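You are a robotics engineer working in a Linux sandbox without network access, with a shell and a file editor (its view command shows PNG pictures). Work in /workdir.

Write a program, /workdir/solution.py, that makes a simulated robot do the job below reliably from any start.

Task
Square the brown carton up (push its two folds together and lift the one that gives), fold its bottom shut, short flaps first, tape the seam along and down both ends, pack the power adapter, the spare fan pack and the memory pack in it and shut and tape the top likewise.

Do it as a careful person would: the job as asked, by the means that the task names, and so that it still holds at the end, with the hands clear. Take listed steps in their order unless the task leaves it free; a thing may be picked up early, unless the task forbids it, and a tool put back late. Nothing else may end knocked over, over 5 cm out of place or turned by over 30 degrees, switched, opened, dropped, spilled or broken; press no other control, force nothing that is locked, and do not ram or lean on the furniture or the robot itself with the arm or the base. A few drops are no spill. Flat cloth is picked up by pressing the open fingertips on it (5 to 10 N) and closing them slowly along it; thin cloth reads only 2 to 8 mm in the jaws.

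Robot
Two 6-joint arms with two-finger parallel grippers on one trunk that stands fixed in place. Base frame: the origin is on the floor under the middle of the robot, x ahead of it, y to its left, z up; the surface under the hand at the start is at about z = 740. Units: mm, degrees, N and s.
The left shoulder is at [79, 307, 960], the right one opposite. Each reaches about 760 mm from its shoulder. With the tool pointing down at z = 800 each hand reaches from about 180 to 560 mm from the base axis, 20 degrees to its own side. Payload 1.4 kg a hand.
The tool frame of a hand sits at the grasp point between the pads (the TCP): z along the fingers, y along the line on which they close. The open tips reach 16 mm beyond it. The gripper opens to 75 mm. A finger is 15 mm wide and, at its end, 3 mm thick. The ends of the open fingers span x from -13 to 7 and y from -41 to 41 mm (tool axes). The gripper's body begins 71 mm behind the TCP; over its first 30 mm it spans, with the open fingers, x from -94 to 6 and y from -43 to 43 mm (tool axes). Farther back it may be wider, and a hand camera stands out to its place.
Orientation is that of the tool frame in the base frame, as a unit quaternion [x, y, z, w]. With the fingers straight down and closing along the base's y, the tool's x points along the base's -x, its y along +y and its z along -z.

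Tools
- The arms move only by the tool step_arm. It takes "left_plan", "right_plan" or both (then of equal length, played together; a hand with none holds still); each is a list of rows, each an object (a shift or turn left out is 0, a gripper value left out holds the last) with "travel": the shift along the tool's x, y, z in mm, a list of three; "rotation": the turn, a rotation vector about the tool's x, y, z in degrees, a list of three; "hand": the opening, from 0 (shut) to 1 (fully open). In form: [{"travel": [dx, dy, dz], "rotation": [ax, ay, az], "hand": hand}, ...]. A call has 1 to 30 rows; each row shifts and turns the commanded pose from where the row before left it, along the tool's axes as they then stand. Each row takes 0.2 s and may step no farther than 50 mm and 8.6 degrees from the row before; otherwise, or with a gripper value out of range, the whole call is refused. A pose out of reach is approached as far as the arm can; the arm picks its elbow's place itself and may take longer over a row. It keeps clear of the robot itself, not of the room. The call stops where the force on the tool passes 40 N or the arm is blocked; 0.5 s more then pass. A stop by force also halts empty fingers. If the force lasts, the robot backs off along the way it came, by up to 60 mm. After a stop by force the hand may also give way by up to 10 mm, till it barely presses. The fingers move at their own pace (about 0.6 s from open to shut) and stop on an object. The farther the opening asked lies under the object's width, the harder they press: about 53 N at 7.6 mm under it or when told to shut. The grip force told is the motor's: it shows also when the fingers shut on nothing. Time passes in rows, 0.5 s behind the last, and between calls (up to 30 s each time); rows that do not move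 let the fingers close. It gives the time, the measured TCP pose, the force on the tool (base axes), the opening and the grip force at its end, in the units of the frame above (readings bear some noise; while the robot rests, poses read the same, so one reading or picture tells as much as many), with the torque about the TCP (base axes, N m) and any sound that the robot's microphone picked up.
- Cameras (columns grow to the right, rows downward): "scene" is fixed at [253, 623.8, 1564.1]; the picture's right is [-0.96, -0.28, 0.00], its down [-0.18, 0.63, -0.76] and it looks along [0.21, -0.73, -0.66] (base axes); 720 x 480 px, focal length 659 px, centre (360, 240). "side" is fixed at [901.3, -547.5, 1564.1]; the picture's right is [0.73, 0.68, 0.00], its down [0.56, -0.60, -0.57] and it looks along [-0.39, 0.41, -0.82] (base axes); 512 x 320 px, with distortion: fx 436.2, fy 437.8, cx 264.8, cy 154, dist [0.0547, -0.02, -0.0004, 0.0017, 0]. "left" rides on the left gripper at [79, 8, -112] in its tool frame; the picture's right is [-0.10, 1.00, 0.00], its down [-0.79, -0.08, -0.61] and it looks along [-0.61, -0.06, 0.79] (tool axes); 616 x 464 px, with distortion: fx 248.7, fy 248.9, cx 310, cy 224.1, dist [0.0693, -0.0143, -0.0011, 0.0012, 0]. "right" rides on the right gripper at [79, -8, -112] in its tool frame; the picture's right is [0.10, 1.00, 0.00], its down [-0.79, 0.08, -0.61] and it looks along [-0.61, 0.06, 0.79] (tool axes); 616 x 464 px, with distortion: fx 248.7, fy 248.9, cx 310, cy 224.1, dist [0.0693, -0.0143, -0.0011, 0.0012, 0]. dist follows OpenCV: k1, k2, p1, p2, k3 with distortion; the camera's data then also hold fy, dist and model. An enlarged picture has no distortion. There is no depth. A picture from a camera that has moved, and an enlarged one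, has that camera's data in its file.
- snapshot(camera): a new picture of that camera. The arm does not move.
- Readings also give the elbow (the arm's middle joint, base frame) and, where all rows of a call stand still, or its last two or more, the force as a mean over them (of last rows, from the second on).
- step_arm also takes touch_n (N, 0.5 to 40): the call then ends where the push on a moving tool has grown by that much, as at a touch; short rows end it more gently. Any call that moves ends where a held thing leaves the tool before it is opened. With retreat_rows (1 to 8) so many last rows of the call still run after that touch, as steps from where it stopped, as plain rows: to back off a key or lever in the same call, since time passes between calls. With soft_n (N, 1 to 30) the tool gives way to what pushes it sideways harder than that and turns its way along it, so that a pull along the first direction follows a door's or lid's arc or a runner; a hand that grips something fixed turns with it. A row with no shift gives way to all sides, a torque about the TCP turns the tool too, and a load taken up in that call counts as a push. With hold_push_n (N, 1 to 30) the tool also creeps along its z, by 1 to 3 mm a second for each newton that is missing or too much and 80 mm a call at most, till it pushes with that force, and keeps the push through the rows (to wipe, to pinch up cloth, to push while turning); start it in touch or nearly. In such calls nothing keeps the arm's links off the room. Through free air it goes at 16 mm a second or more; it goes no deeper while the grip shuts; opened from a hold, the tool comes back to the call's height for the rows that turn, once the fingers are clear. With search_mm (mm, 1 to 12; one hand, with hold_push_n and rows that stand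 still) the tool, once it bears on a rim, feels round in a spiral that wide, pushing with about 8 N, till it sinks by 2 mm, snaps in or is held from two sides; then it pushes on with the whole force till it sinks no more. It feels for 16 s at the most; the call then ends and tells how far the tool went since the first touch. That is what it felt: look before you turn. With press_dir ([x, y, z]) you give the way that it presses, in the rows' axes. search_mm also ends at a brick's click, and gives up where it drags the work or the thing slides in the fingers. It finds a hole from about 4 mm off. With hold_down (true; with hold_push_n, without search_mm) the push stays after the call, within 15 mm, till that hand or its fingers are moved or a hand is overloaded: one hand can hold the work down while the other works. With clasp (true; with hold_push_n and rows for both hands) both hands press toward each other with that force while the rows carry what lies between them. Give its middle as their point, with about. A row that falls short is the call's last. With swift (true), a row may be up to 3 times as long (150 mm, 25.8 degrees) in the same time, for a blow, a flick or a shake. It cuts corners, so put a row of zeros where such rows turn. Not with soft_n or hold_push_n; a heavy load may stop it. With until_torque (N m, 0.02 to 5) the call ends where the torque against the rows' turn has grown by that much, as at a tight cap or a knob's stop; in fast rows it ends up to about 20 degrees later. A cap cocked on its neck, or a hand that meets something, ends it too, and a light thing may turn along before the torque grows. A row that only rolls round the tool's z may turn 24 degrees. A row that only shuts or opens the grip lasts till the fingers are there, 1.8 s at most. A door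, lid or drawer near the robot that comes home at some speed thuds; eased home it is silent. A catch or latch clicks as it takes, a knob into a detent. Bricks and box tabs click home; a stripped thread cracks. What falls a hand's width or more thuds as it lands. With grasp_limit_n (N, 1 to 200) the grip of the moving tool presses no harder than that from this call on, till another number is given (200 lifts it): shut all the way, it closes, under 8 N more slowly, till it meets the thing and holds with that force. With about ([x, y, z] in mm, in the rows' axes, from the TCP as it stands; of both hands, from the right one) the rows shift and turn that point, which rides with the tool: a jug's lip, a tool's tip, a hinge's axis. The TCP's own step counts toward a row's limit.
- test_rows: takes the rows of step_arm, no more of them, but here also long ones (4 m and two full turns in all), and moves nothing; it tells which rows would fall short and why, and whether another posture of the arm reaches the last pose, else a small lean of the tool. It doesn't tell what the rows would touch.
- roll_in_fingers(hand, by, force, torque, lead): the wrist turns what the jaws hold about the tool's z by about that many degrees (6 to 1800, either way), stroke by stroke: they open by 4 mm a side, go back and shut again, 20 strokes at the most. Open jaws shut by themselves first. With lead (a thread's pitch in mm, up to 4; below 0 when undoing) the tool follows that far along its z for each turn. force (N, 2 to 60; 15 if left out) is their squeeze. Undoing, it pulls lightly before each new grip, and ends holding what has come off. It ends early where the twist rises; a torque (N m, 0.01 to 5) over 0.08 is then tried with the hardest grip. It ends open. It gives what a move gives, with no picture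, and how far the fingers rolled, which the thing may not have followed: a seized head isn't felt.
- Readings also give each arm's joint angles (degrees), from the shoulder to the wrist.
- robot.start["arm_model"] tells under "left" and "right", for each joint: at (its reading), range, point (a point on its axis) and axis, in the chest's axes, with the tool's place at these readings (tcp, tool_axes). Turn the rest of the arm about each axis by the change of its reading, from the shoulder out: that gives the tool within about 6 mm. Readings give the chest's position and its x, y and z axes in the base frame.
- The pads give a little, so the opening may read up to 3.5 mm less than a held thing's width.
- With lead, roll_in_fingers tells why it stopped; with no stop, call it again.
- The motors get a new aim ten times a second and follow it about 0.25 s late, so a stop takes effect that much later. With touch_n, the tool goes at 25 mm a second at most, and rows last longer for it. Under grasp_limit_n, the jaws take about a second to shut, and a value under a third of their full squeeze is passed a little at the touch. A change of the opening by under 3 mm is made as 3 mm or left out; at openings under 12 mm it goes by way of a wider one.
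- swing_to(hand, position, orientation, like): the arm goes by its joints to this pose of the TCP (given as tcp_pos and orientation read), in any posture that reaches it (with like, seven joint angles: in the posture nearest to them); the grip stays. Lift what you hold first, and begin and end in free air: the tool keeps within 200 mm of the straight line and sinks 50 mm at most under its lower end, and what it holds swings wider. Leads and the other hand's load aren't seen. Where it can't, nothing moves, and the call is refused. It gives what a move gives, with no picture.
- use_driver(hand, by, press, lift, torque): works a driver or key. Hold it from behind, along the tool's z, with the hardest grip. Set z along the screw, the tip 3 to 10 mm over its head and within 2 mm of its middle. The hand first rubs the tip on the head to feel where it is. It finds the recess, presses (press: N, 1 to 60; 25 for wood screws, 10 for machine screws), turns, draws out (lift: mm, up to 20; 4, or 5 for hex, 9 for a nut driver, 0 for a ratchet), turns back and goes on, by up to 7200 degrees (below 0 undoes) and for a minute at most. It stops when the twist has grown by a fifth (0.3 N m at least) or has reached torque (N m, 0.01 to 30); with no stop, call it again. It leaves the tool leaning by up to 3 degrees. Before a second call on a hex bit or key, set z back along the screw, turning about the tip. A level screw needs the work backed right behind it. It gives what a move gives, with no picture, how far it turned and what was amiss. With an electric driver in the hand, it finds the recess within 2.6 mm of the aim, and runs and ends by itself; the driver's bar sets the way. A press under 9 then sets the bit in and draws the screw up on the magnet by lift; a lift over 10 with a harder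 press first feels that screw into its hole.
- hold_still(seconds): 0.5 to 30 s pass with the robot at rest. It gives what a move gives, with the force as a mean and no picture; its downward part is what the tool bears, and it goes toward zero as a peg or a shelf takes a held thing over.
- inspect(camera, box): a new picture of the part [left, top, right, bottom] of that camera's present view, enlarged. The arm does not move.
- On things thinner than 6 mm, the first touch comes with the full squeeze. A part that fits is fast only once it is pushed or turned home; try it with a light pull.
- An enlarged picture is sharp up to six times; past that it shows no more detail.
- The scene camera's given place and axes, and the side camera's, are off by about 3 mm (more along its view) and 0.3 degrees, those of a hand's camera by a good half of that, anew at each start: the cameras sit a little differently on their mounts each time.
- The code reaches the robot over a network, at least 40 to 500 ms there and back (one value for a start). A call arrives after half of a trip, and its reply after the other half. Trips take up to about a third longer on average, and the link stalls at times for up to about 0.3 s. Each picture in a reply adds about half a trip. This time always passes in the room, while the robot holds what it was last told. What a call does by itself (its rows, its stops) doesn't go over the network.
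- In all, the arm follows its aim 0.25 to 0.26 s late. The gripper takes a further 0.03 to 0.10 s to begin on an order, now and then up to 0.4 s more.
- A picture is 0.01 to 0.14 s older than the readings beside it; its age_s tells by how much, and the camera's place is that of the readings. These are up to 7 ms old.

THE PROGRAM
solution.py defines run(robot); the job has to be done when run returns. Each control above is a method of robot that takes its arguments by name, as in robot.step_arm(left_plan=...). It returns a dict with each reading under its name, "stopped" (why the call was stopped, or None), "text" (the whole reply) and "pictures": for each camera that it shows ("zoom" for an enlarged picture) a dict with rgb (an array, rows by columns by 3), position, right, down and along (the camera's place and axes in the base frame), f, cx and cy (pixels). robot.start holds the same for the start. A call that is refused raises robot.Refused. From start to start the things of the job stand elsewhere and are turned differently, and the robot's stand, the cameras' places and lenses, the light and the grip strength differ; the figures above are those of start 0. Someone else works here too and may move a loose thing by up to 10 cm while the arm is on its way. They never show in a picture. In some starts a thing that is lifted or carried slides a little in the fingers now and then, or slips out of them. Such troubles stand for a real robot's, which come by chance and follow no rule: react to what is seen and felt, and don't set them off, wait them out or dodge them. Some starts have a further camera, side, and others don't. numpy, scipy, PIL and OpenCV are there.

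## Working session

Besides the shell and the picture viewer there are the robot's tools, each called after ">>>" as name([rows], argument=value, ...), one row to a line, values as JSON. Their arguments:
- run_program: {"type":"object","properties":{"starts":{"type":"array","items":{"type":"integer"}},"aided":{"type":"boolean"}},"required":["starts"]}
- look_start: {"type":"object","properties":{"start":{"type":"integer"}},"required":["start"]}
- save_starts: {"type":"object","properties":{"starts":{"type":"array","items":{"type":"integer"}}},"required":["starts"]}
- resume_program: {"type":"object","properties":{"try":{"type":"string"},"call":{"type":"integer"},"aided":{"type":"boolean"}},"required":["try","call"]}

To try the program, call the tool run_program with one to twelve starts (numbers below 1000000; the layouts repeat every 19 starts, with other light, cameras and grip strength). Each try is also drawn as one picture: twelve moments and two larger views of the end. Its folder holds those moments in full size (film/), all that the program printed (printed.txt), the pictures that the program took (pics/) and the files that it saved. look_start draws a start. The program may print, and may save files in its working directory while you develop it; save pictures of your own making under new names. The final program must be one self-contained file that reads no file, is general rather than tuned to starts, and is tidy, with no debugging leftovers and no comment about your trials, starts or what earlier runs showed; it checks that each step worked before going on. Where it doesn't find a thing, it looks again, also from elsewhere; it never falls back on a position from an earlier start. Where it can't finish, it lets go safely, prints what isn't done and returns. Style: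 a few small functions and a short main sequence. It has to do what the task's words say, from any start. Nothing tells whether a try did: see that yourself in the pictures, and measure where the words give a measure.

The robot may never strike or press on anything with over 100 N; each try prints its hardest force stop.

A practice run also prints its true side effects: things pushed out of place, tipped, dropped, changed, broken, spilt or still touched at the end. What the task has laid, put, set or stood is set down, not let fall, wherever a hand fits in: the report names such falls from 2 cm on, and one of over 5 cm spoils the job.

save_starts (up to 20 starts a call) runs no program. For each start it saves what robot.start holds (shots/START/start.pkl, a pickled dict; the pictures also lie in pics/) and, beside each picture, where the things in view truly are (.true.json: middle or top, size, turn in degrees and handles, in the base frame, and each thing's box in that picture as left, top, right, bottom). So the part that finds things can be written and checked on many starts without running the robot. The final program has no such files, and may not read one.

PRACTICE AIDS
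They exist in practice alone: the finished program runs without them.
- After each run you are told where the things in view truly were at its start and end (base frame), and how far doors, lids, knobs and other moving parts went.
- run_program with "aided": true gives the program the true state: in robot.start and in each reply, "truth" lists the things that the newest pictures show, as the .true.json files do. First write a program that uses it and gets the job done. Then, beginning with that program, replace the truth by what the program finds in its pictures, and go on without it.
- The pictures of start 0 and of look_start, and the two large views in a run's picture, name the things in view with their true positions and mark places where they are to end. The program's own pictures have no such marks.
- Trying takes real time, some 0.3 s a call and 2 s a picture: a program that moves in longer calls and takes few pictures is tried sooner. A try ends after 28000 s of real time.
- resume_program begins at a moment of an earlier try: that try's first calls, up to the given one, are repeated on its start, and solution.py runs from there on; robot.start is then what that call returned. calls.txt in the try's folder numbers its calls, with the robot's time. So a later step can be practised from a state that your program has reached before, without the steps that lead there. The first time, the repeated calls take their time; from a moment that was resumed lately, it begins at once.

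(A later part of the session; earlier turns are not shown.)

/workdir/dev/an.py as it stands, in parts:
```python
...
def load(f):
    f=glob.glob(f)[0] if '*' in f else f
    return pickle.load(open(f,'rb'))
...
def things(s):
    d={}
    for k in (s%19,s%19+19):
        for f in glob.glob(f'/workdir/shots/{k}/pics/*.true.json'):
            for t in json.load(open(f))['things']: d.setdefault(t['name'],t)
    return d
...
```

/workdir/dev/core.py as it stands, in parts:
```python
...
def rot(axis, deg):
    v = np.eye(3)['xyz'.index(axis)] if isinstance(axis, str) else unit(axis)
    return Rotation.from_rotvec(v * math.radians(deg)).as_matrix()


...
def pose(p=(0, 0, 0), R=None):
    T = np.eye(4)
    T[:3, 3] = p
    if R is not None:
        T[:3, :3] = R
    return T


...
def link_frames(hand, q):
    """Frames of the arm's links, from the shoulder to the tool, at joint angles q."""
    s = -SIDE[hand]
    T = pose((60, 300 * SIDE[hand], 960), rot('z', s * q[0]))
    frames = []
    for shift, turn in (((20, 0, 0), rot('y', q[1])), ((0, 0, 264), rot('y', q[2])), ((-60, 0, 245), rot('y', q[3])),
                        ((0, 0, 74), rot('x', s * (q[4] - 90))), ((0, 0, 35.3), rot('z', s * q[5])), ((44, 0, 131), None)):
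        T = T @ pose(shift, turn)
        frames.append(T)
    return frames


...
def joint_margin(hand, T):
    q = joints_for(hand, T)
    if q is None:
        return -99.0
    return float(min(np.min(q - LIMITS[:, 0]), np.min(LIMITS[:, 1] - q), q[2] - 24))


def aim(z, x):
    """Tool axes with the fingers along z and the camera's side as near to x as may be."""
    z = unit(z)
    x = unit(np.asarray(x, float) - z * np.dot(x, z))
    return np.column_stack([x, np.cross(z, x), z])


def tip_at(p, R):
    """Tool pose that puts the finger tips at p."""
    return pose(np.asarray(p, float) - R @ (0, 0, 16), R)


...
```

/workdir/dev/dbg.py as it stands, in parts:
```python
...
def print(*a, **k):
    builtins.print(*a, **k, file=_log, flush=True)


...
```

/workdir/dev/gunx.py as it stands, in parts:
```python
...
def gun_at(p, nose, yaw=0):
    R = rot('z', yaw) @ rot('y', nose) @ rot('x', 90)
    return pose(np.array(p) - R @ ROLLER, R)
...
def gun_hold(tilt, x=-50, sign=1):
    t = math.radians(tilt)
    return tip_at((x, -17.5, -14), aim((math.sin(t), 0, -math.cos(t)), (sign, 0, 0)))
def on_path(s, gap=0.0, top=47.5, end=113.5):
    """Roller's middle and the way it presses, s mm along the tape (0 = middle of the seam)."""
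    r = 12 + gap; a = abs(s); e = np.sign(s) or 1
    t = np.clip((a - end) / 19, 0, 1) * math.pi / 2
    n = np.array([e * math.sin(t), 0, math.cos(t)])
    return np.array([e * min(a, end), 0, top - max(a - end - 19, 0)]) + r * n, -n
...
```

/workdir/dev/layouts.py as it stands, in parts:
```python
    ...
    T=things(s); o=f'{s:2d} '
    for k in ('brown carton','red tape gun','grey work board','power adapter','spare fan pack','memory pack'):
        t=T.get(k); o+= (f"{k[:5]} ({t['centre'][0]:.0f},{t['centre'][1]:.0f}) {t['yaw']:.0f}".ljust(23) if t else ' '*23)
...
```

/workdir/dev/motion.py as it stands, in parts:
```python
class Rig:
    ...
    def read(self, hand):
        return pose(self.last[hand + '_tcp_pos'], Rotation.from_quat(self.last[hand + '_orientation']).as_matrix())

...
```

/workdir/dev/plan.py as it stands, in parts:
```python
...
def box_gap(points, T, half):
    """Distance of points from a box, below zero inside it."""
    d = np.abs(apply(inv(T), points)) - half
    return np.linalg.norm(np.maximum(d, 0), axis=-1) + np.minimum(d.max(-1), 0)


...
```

View /workdir/v/a.png

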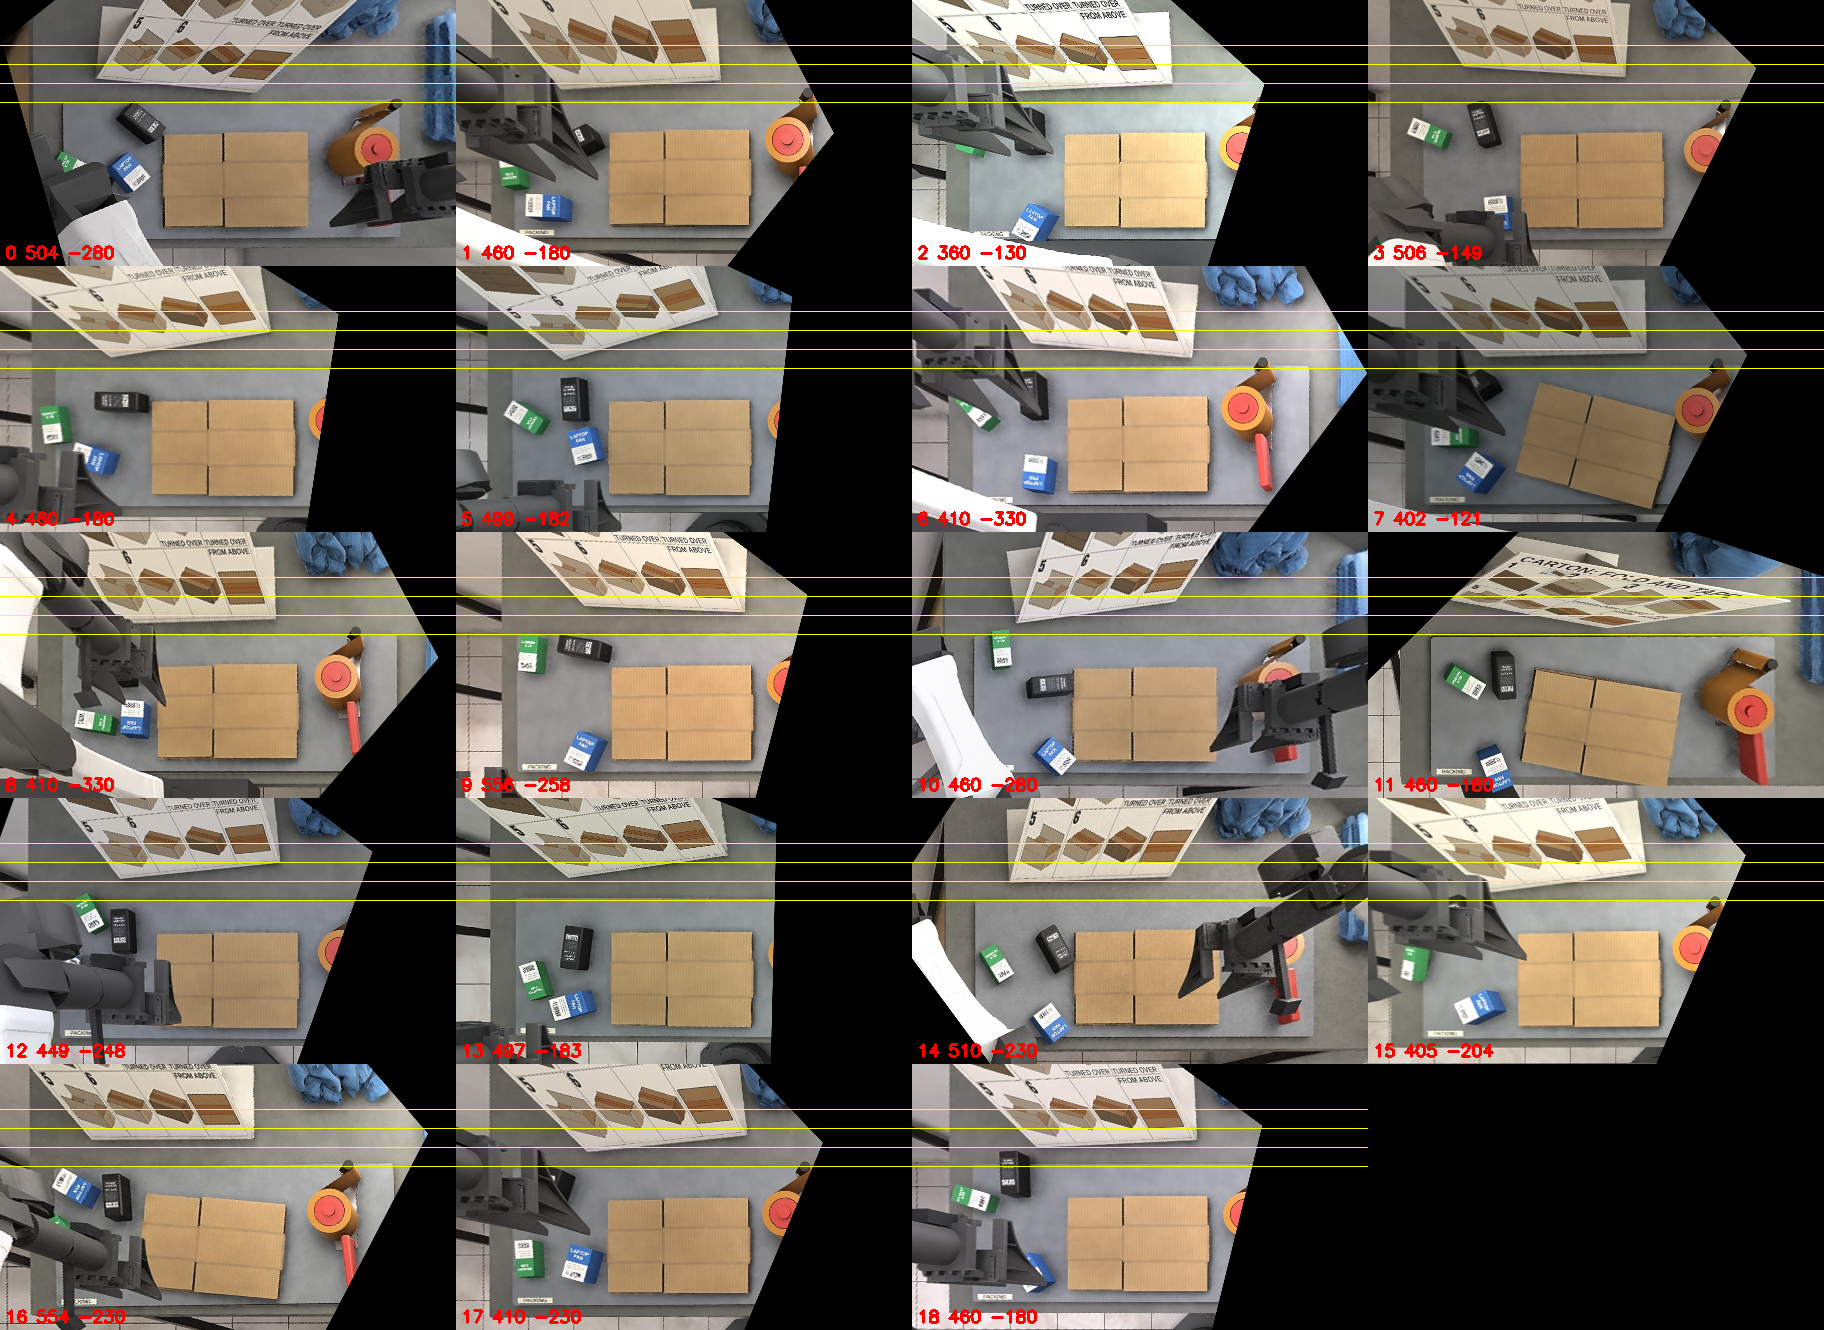

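```bash
cd /workdir/dev; cat > t.py <<'E'
exec(open('geom.py').read()); exec(open('plan.py').read()); exec(open('an.py').read())
s=open('gunx.py').read(); exec(s[:s.index('def on_path')])
for s in (0,1,2,3,6,7,9,12,14,15,16):
    b=np.array(things(s)['grey work board']['centre']); g=b+(-4,-308,33); out=f'{s} {g[:2]}'
    for tilt,x in ((18,-50),(30,-50),(30,-70),(40,-60)):
        H=gun_hold(tilt,x)
        m=[min(joint_margin('right',pose(g+(0,0,dz),rot('z',6+t))@H) for dz in (0,60)) for t in range(0,60,2)]
        ok=[2*k for k,v in enumerate(m) if v>5]
        out+=f' | tilt{tilt},{x}: m0 {m[0]:.0f} turn {ok[0] if ok else None} best {max(m):.0f}'
    print(out)
path=[((-140,0,-20),96),((-123,0,40),96),((-104,0,66),80),((-60,0,58),66),((100,0,58),50),((136,0,44),36),((128,0,28),24),((125,0,-20),24),((125,0,-20),58),((160,0,-20),58)]
for tilt in (18,30,40):
  H=gun_hold(tilt)
  print('tilt',tilt)
  for cx,cy in ((400,-130),(400,-180),(440,-130),(490,-130),(490,-80)):
    out=f'{cx},{cy}: '
    for yaw in (105,115,125,135):
        out+=f' y{yaw}:'+'/'.join(f"{min(joint_margin('right',pose((cx,cy,z),rot('z',yaw))@gun_at(p,n,180)@H) for p,n in path):.0f}" for z in (869,795))
    print(out)
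E
python3 t.py
```

```text
0 [ 500. -588.] | tilt18,-50: m0 -10 turn 14 best 20 | tilt30,-50: m0 -9 turn 12 best 25 | tilt30,-70: m0 -6 turn 10 best 25 | tilt40,-60: m0 -8 turn 10 best 27
1 [ 456. -488.] | tilt18,-50: m0 -16 turn 18 best 31 | tilt30,-50: m0 -14 turn 16 best 34 | tilt30,-70: m0 -11 turn 14 best 35 | tilt40,-60: m0 -13 turn 14 best 35
2 [ 356. -438.] | tilt18,-50: m0 -9 turn 12 best 41 | tilt30,-50: m0 -4 turn 8 best 42 | tilt30,-70: m0 1 turn 4 best 43 | tilt40,-60: m0 2 turn 2 best 45
3 [ 502. -457.] | tilt18,-50: m0 -25 turn 26 best 28 | tilt30,-50: m0 -24 turn 24 best 30 | tilt30,-70: m0 -22 turn 20 best 31 | tilt40,-60: m0 -24 turn 22 best 33
6 [ 406. -638.] | tilt18,-50: m0 5 turn 2 best 26 | tilt30,-50: m0 7 turn 0 best 29 | tilt30,-70: m0 10 turn 0 best 30 | tilt40,-60: m0 10 turn 0 best 31
7 [ 398. -429.] | tilt18,-50: m0 -17 turn 18 best 39 | tilt30,-50: m0 -14 turn 16 best 40 | tilt30,-70: m0 -10 turn 12 best 41 | tilt40,-60: m0 -11 turn 12 best 42
9 [ 552. -566.] | tilt18,-50: m0 -17 turn 20 best 13 | tilt30,-50: m0 -16 turn 18 best 18 | tilt30,-70: m0 -14 turn 16 best 20 | tilt40,-60: m0 -16 turn 16 best 21
12 [ 445. -556.] | tilt18,-50: m0 -7 turn 12 best 28 | tilt30,-50: m0 -5 turn 10 best 31 | tilt30,-70: m0 -2 turn 6 best 31 | tilt40,-60: m0 -3 turn 6 best 34
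14 [ 506. -538.] | tilt18,-50: m0 -15 turn 18 best 23 | tilt30,-50: m0 -15 turn 16 best 27 | tilt30,-70: m0 -12 turn 14 best 27 | tilt40,-60: m0 -14 turn 14 best 29
15 [ 401. -512.] | tilt18,-50: m0 -6 turn 10 best 35 | tilt30,-50: m0 -3 turn 8 best 37 | tilt30,-70: m0 1 turn 4 best 38 | tilt40,-60: m0 0 turn 4 best 39
16 [ 550. -538.] | tilt18,-50: m0 -19 turn 22 best 17 | tilt30,-50: m0 -19 turn 20 best 20 | tilt30,-70: m0 -17 turn 18 best 23 | tilt40,-60: m0 -19 turn 18 best 24
tilt 18
400,-130:  y105:10/10 y115:14/14 y125:18/18 y135:22/22
400,-180:  y105:11/11 y115:15/15 y125:18/18 y135:21/15
440,-130:  y105:14/14 y115:19/19 y125:24/24 y135:29/19
490,-130:  y105:19/19 y115:24/24 y125:30/30 y135:34/17
490,-80:  y105:12/17 y115:23/23 y125:29/29 y135:36/25
tilt 30
400,-130:  y105:-99/-99 y115:10/10 y125:12/12 y135:15/15
400,-180:  y105:10/10 y115:11/11 y125:12/12 y135:14/14
440,-130:  y105:-99/-99 y115:12/12 y125:16/16 y135:19/19
490,-130:  y105:-99/-3 y115:16/16 y125:21/21 y135:-7/26
490,-80:  y105:-99/-99 y115:3/15 y125:20/20 y135:9/25
tilt 40
400,-130:  y105:-99/-99 y115:-99/-99 y125:9/13 y135:13/13
400,-180:  y105:-99/-99 y115:-9/7 y125:13/13 y135:11/13
440,-130:  y105:-99/-99 y115:-99/-99 y125:14/14 y135:-99/15
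490,-130:  y105:-99/-99 y115:-99/9 y125:-99/16 y135:-99/2
490,-80:  y105:-99/-99 y115:-99/-99 y125:-99/16 y135:-99/10
```

```bash
mkdir -p /workdir/src; cd /workdir/src; cat > a_geo.py <<'E'
"""Squares a flat carton up, shuts and tapes its bottom, packs three things in it, and shuts and tapes its top.

Lengths are in mm, angles in degrees, forces in N. A pose is a 4 x 4 matrix in the base frame.
The carton's frame has X along the seam toward the robot's left, Y toward the front wall and Z toward the flaps in work.
"""
import heapq
import itertools
import math

import cv2
import numpy as np
from scipy.spatial.distance import cdist
from scipy.spatial.transform import Rotation


class Trouble(Exception):
    """A step did not work."""


# ---------------------------------------------------------------- geometry

X, Y, Z = np.eye(3)
CORNERS = np.array(list(itertools.product((-1.0, 1.0), repeat=3)))


def sin(degrees):
    return np.sin(np.radians(degrees))


def cos(degrees):
    return np.cos(np.radians(degrees))


def angle(y, x):
    return np.degrees(np.arctan2(y, x))


def unit(v):
    return np.asarray(v, float) / np.linalg.norm(v)


def rot(axis, degrees):
    """Rotation about an axis; a stack of them for an array of angles."""
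    K = np.cross(np.eye(3), unit(axis))
    a = np.asarray(degrees, float)[..., None, None]
    return np.eye(3) + sin(a) * K + (1 - cos(a)) * (K @ K)


def rotvec(R):
    return Rotation.from_matrix(R).as_rotvec(degrees=True)


def from_rotvec(v):
    return Rotation.from_rotvec(np.array(v, float), degrees=True).as_matrix()


def pose(p=(0, 0, 0), R=np.eye(3)):
    T = np.zeros(np.broadcast_shapes(np.shape(p)[:-1], R.shape[:-2]) + (4, 4))
    T[..., :3, :3], T[..., :3, 3], T[..., 3, 3] = R, p, 1
    return T


def flat_pose(x, y, z, yaw):
    return pose(np.stack(np.broadcast_arrays(x, y, z), -1), rot(Z, yaw))


def heading(T):
    return angle(T[1, 0], T[0, 0])


def raised(T, height):
    return pose((0, 0, height)) @ T


def inv(T):
    return np.linalg.inv(T)


def apply(T, points):
    points = np.asarray(points, float)
    if points.ndim == 1:
        return T[..., :3, :3] @ points + T[..., :3, 3]
    return points @ np.swapaxes(T[..., :3, :3], -1, -2) + T[..., None, :3, 3]


def between(A, B, t):
    return pose(A[:3, 3] + t * (B[:3, 3] - A[:3, 3]), A[:3, :3] @ from_rotvec(t * rotvec(A[:3, :3].T @ B[:3, :3])))


def aim(z, x):
    """Tool axes with the fingers along z and the camera's side as near to x as may be."""
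    z = unit(z)
    x = unit(np.asarray(x, float) - z * np.dot(x, z))
    return np.column_stack([x, np.cross(z, x), z])


def tip_at(p, R):
    """Tool pose that puts the finger tips at p."""
    return pose(p, R) @ pose((0, 0, -16))


def block(low, high):
    return np.where(CORNERS < 0, low, high).astype(float)


def drum(x, y, radius, low, high, sides=24):
    a = np.arange(sides) * 360 / sides
    return np.array([(x + radius * cos(b), y + radius * sin(b), z) for b in a for z in (low, high)])


def box_around(T, points):
    """The box with the axes of T that holds these points of T's frame: its pose and half its size."""
    low, high = np.min(points, 0), np.max(points, 0)
    return T @ pose((low + high) / 2), (high - low) / 2


def box_gap(points, box):
    """Distance of points from a box, below zero inside it."""
    d = np.abs(apply(inv(box[0]), points)) - box[1]
    return np.linalg.norm(np.maximum(d, 0), axis=-1) + np.minimum(d.max(-1), 0)


# ---------------------------------------------------------------- the arms

SIDE = {'left': 1.0, 'right': -1.0}
OTHER = {'left': 'right', 'right': 'left'}
LIMITS = np.array([[-148, 173], [-88, 118], [24, 175], [-88, 88], [2, 178], [-118, 118]], float)
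STIFFNESS = np.array([80e3, 80e3, 80e3, 10e3, 10e3, 10e3])
DOWN = aim(-Z, -X)
BEAM = block((-130, -480, 780), (160, 480, 850))


def mount(hand):
    return np.array([60, 300 * SIDE[hand], 960])


def link_frames(hand, q):
    """Frames of the arm's links, from the shoulder to the tool, at joint angles q."""
    s, q = -SIDE[hand], np.moveaxis(q, -1, 0)
    T, frames = pose(mount(hand), rot(Z, s * q[0])), []
    for shift, axis, turn in (((20, 0, 0), Y, q[1]), ((0, 0, 264), Y, q[2]), ((-60, 0, 245), Y, q[3]),
                              ((0, 0, 74), X, s * (q[4] - 90)), ((0, 0, 35.3), Z, s * q[5]), ((44, 0, 131), Z, 0)):
        T = T @ pose(shift, rot(axis, turn))
        frames.append(T)
    return frames


def joints_for(hand, T):
    """Elbow-up joint angles for tool poses. Beyond the arm's length the elbow's angle falls below its limit."""
    s = -SIDE[hand]
    w = np.moveaxis(apply(T, (-44, 0, -166.3)) - mount(hand), -1, 0)
    yaw = angle(w[1], w[0])
    R = rot(Z, -yaw) @ T[..., :3, :3]
    swing = -np.degrees(np.arcsin(np.clip(R[..., 1, 2], -1, 1)))
    pitch = (angle(R[..., 0, 2], R[..., 2, 2]) + 45) % 360 - 45
    r, z = np.hypot(w[0], w[1]) - 20 - 74 * sin(pitch), w[2] - 74 * cos(pitch)
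    upper, fore = 264.0, math.hypot(60, 245)
    reach = (r * r + z * z - upper ** 2 - fore ** 2) / (2 * upper * fore)
    bend = np.degrees(np.arccos(np.clip(reach, -1, 1))) - 100 * np.maximum(reach - 1, 0)
    shoulder = angle(r, z) - angle(fore * sin(bend), upper + fore * cos(bend))
    elbow = bend + angle(60, 245)
    return np.stack([s * yaw, shoulder, elbow, pitch - shoulder - elbow, s * swing + 90, s * angle(R[..., 1, 0], R[..., 1, 1])], -1)


def joint_margin(q):
    return np.minimum(q - LIMITS[:, 0], LIMITS[:, 1] - q).min(-1)


def joint_torques(hand, q, point, force):
    """Torques (N mm) at the joints from a force at a point of the tool."""
    s, f = -SIDE[hand], link_frames(hand, q)
    axes = [s * Z, f[0][:3, 1], f[1][:3, 1], f[2][:3, 1], s * f[3][:3, 0], s * f[4][:3, 2]]
    origins = [mount(hand)] + [T[:3, 3] for T in f[:5]]
    return np.array([a @ np.cross(point - o, force) for a, o in zip(axes, origins)])


def hand_parts(hand, width):
    """Corners of the convex parts of a hand in its tool frame: the fingers, the body and the camera."""
    w = width / 2
    finger = np.array([(-4, w, 16), (4, w, 16), (-4, w + 3, 16), (4, w + 3, 16), (-16, w, -5), (-16, w + 6, -5), (6, w + 8, -5),
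                       (-45, w + 8, -30), (6, w + 15, -30), (-84, w, -64), (-84, w + 12, -64), (6, w, -64), (6, w + 26, -62)])
    camera = np.array([79, 8 * SIDE[hand], -112]) + 17 * CORNERS
    return [finger, finger * (1, -1, 1), block((-94, -48, -101), (6, 48, -66)), camera]


def arm_balls(hand, q, width, load=np.zeros((0, 3))):
    """Middles and radii of balls that cover the arm from the elbow on, with what the hand holds."""
    f = link_frames(hand, q)
    skin = np.vstack(hand_parts(hand, width) + [load, [(-44, y, z) for y in (-48, 48) for z in (-66, -101)], [(-94, 0, -85), (35, 0, -120)]])
    groups = ((f[5], skin, 0), (f[5], [(-44, 0, -125), (-44, 0, -165)], 38), (f[2], [(0, 0, 74), (0, 0, 37), (0, 0, 0)], 48),
              (f[1], [(-60, 0, z) for z in range(0, 220, 50)], 42))
    return np.concatenate([apply(T, p) for T, p, _ in groups], -2), np.concatenate([[r] * len(p) for _, p, r in groups])
E
cat > /tmp/t.py <<'E'
import time
old={}; exec(open('/workdir/dev/core.py').read(),old)
exec(open('/workdir/src/a_geo.py').read())
q=np.array([20,30,90,40,70,50.])
for h in SIDE:
    T=link_frames(h,q)[-1]; print(np.abs(T-old['link_frames'](h,q)[-1]).max(), joints_for(h,T))
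    print(joint_torques(h,q,T[:3,3],np.array([1,2,3.])), old['jacobian'](h,q,T[:3,3])[:3].T@(1,2,3))
t=time.time()
for i in range(100): link_frames('left',q)
print((time.time()-t)*10,'ms'); t=time.time()
Q=q+np.random.randn(10000,6)*5; T=link_frames('left',Q)[-1]; print(np.abs(joints_for('left',T)-Q).max(),time.time()-t, arm_balls('left',Q[:5],30)[0].shape)
import pickle
for s in range(39):
    d=pickle.load(open(f'/workdir/shots/{s}/start.pkl','rb'))
    e=[np.abs(link_frames(h,np.delete(d[h+'_joint angles'],2))[-1][:3,3]-d[h+'_tcp_pos']).max() for h in SIDE]
    if max(e)>1: print(s,e)
E
python3 /tmp/t.py
```

```text
5.684341886080802e-14 [20. 30. 90. 40. 70. 50.]
[-1005.41839212 -1281.84688507  -944.29685886  -199.7348611
    79.64243062    10.06718807] [-1005.41839212 -1281.84688507  -944.29685886  -199.7348611
    79.64243062    10.06718807]
5.684341886080802e-14 [20. 30. 90. 40. 70. 50.]
[  536.36783421 -1360.00802461 -1335.24322657  -494.17891043
  -422.97832526   148.76936458] [  536.36783421 -1360.00802461 -1335.24322657  -494.17891043
  -422.97832526   148.76936458]
0.2530694007873535 ms
1.4210854715202004e-13 0.015112638473510742 (5, 58, 3)
```

```bash
cd /workdir; ls; ls src dev; wc -l src/* dev/*.py; cat src/a_geo.py
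```

```text
dev
last.sh
log.sh
pics
runs
shots
solution.py
src
start0
tools_view.py
v
dev:
an.py
body.py
cam.py
cart.py
core.py
dbg.py
dry.py
e1.py
e10.py
e11.py
e12.py
e13.py
e14.py
e15.py
e16.py
e17.py
e18.py
e19.py
e2.py
e20.py
e21.py
e22.py
e23.py
e24.py
e25.py
e26.py
e27.py
e28.py
e29.py
e3.py
e30.py
e31.py
e32.py
e33.py
e34.py
e35.py
e4.py
e5.py
e6.py
e7.py
e8.py
e9.py
geom.py
gunx.py
layouts.py
mk.sh
motion.py
plan.py
t.py
t2.py
t3.py
t4.py
t_ik.py
vis.py

src:
a_geo.py
   192 src/a_geo.py
    33 dev/an.py
     9 dev/body.py
    32 dev/cam.py
    53 dev/cart.py
   130 dev/core.py
    96 dev/dbg.py
    30 dev/dry.py
    19 dev/e1.py
    25 dev/e10.py
    23 dev/e11.py
    26 dev/e12.py
    14 dev/e13.py
    33 dev/e14.py
    18 dev/e15.py
    43 dev/e16.py
    17 dev/e17.py
    40 dev/e18.py
    34 dev/e19.py
    11 dev/e2.py
    39 dev/e20.py
    34 dev/e21.py
    34 dev/e22.py
    14 dev/e23.py
    24 dev/e24.py
    25 dev/e25.py
    15 dev/e26.py
    13 dev/e27.py
     9 dev/e28.py
     9 dev/e29.py
    22 dev/e3.py
    24 dev/e30.py
    13 dev/e31.py
    10 dev/e32.py
    33 dev/e33.py
    23 dev/e34.py
    20 dev/e35.py
    25 dev/e4.py
    33 dev/e5.py
    21 dev/e6.py
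    26 dev/e7.py
    16 dev/e8.py
    23 dev/e9.py
    29 dev/geom.py
    55 dev/gunx.py
    13 dev/layouts.py
    71 dev/motion.py
    54 dev/plan.py
    19 dev/t.py
    39 dev/t2.py
    44 dev/t3.py
    43 dev/t4.py
    14 dev/t_ik.py
   157 dev/vis.py
  1921 total
"""Squares a flat carton up, shuts and tapes its bottom, packs three things in it, and shuts and tapes its top.

Lengths are in mm, angles in degrees, forces in N. A pose is a 4 x 4 matrix in the base frame.
The carton's frame has X along the seam toward the robot's left, Y toward the front wall and Z toward the flaps in work.
"""
import heapq
import itertools
import math

import cv2
import numpy as np
from scipy.spatial.distance import cdist
from scipy.spatial.transform import Rotation


class Trouble(Exception):
    """A step did not work."""


# ---------------------------------------------------------------- geometry

X, Y, Z = np.eye(3)
CORNERS = np.array(list(itertools.product((-1.0, 1.0), repeat=3)))


def sin(degrees):
    return np.sin(np.radians(degrees))


def cos(degrees):
    return np.cos(np.radians(degrees))


def angle(y, x):
    return np.degrees(np.arctan2(y, x))


def unit(v):
    return np.asarray(v, float) / np.linalg.norm(v)


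def rot(axis, degrees):
    """Rotation about an axis; a stack of them for an array of angles."""
    K = np.cross(np.eye(3), unit(axis))
    a = np.asarray(degrees, float)[..., None, None]
    return np.eye(3) + sin(a) * K + (1 - cos(a)) * (K @ K)


def rotvec(R):
    return Rotation.from_matrix(R).as_rotvec(degrees=True)


def from_rotvec(v):
    return Rotation.from_rotvec(np.array(v, float), degrees=True).as_matrix()


def pose(p=(0, 0, 0), R=np.eye(3)):
    T = np.zeros(np.broadcast_shapes(np.shape(p)[:-1], R.shape[:-2]) + (4, 4))
    T[..., :3, :3], T[..., :3, 3], T[..., 3, 3] = R, p, 1
    return T


def flat_pose(x, y, z, yaw):
    return pose(np.stack(np.broadcast_arrays(x, y, z), -1), rot(Z, yaw))


def heading(T):
    return angle(T[1, 0], T[0, 0])


def raised(T, height):
    return pose((0, 0, height)) @ T


def inv(T):
    return np.linalg.inv(T)


def apply(T, points):
    points = np.asarray(points, float)
    if points.ndim == 1:
        return T[..., :3, :3] @ points + T[..., :3, 3]
    return points @ np.swapaxes(T[..., :3, :3], -1, -2) + T[..., None, :3, 3]


def between(A, B, t):
    return pose(A[:3, 3] + t * (B[:3, 3] - A[:3, 3]), A[:3, :3] @ from_rotvec(t * rotvec(A[:3, :3].T @ B[:3, :3])))


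def aim(z, x):
    """Tool axes with the fingers along z and the camera's side as near to x as may be."""
    z = unit(z)
    x = unit(np.asarray(x, float) - z * np.dot(x, z))
    return np.column_stack([x, np.cross(z, x), z])


def tip_at(p, R):
    """Tool pose that puts the finger tips at p."""
    return pose(p, R) @ pose((0, 0, -16))


def block(low, high):
    return np.where(CORNERS < 0, low, high).astype(float)


def drum(x, y, radius, low, high, sides=24):
    a = np.arange(sides) * 360 / sides
    return np.array([(x + radius * cos(b), y + radius * sin(b), z) for b in a for z in (low, high)])


def box_around(T, points):
    """The box with the axes of T that holds these points of T's frame: its pose and half its size."""
    low, high = np.min(points, 0), np.max(points, 0)
    return T @ pose((low + high) / 2), (high - low) / 2


def box_gap(points, box):
    """Distance of points from a box, below zero inside it."""
    d = np.abs(apply(inv(box[0]), points)) - box[1]
    return np.linalg.norm(np.maximum(d, 0), axis=-1) + np.minimum(d.max(-1), 0)


# ---------------------------------------------------------------- the arms

SIDE = {'left': 1.0, 'right': -1.0}
OTHER = {'left': 'right', 'right': 'left'}
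LIMITS = np.array([[-148, 173], [-88, 118], [24, 175], [-88, 88], [2, 178], [-118, 118]], float)
STIFFNESS = np.array([80e3, 80e3, 80e3, 10e3, 10e3, 10e3])
DOWN = aim(-Z, -X)
BEAM = block((-130, -480, 780), (160, 480, 850))


def mount(hand):
    return np.array([60, 300 * SIDE[hand], 960])


def link_frames(hand, q):
    """Frames of the arm's links, from the shoulder to the tool, at joint angles q."""
    s, q = -SIDE[hand], np.moveaxis(q, -1, 0)
    T, frames = pose(mount(hand), rot(Z, s * q[0])), []
    for shift, axis, turn in (((20, 0, 0), Y, q[1]), ((0, 0, 264), Y, q[2]), ((-60, 0, 245), Y, q[3]),
                              ((0, 0, 74), X, s * (q[4] - 90)), ((0, 0, 35.3), Z, s * q[5]), ((44, 0, 131), Z, 0)):
        T = T @ pose(shift, rot(axis, turn))
        frames.append(T)
    return frames


def joints_for(hand, T):
    """Elbow-up joint angles for tool poses. Beyond the arm's length the elbow's angle falls below its limit."""
    s = -SIDE[hand]
    w = np.moveaxis(apply(T, (-44, 0, -166.3)) - mount(hand), -1, 0)
    yaw = angle(w[1], w[0])
    R = rot(Z, -yaw) @ T[..., :3, :3]
    swing = -np.degrees(np.arcsin(np.clip(R[..., 1, 2], -1, 1)))
    pitch = (angle(R[..., 0, 2], R[..., 2, 2]) + 45) % 360 - 45
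    r, z = np.hypot(w[0], w[1]) - 20 - 74 * sin(pitch), w[2] - 74 * cos(pitch)
    upper, fore = 264.0, math.hypot(60, 245)
    reach = (r * r + z * z - upper ** 2 - fore ** 2) / (2 * upper * fore)
    bend = np.degrees(np.arccos(np.clip(reach, -1, 1))) - 100 * np.maximum(reach - 1, 0)
    shoulder = angle(r, z) - angle(fore * sin(bend), upper + fore * cos(bend))
    elbow = bend + angle(60, 245)
    return np.stack([s * yaw, shoulder, elbow, pitch - shoulder - elbow, s * swing + 90, s * angle(R[..., 1, 0], R[..., 1, 1])], -1)


def joint_margin(q):
    return np.minimum(q - LIMITS[:, 0], LIMITS[:, 1] - q).min(-1)


def joint_torques(hand, q, point, force):
    """Torques (N mm) at the joints from a force at a point of the tool."""
    s, f = -SIDE[hand], link_frames(hand, q)
    axes = [s * Z, f[0][:3, 1], f[1][:3, 1], f[2][:3, 1], s * f[3][:3, 0], s * f[4][:3, 2]]
    origins = [mount(hand)] + [T[:3, 3] for T in f[:5]]
    return np.array([a @ np.cross(point - o, force) for a, o in zip(axes, origins)])


def hand_parts(hand, width):
    """Corners of the convex parts of a hand in its tool frame: the fingers, the body and the camera."""
    w = width / 2
    finger = np.array([(-4, w, 16), (4, w, 16), (-4, w + 3, 16), (4, w + 3, 16), (-16, w, -5), (-16, w + 6, -5), (6, w + 8, -5),
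                       (-45, w + 8, -30), (6, w + 15, -30), (-84, w, -64), (-84, w + 12, -64), (6, w, -64), (6, w + 26, -62)])
    camera = np.array([79, 8 * SIDE[hand], -112]) + 17 * CORNERS
    return [finger, finger * (1, -1, 1), block((-94, -48, -101), (6, 48, -66)), camera]


def arm_balls(hand, q, width, load=np.zeros((0, 3))):
    """Middles and radii of balls that cover the arm from the elbow on, with what the hand holds."""
    f = link_frames(hand, q)
    skin = np.vstack(hand_parts(hand, width) + [load, [(-44, y, z) for y in (-48, 48) for z in (-66, -101)], [(-94, 0, -85), (35, 0, -120)]])
    groups = ((f[5], skin, 0), (f[5], [(-44, 0, -125), (-44, 0, -165)], 38), (f[2], [(0, 0, 74), (0, 0, 37), (0, 0, 0)], 48),
              (f[1], [(-60, 0, z) for z in range(0, 220, 50)], 42))
    return np.concatenate([apply(T, p) for T, p, _ in groups], -2), np.concatenate([[r] * len(p) for _, p, r in groups])
```

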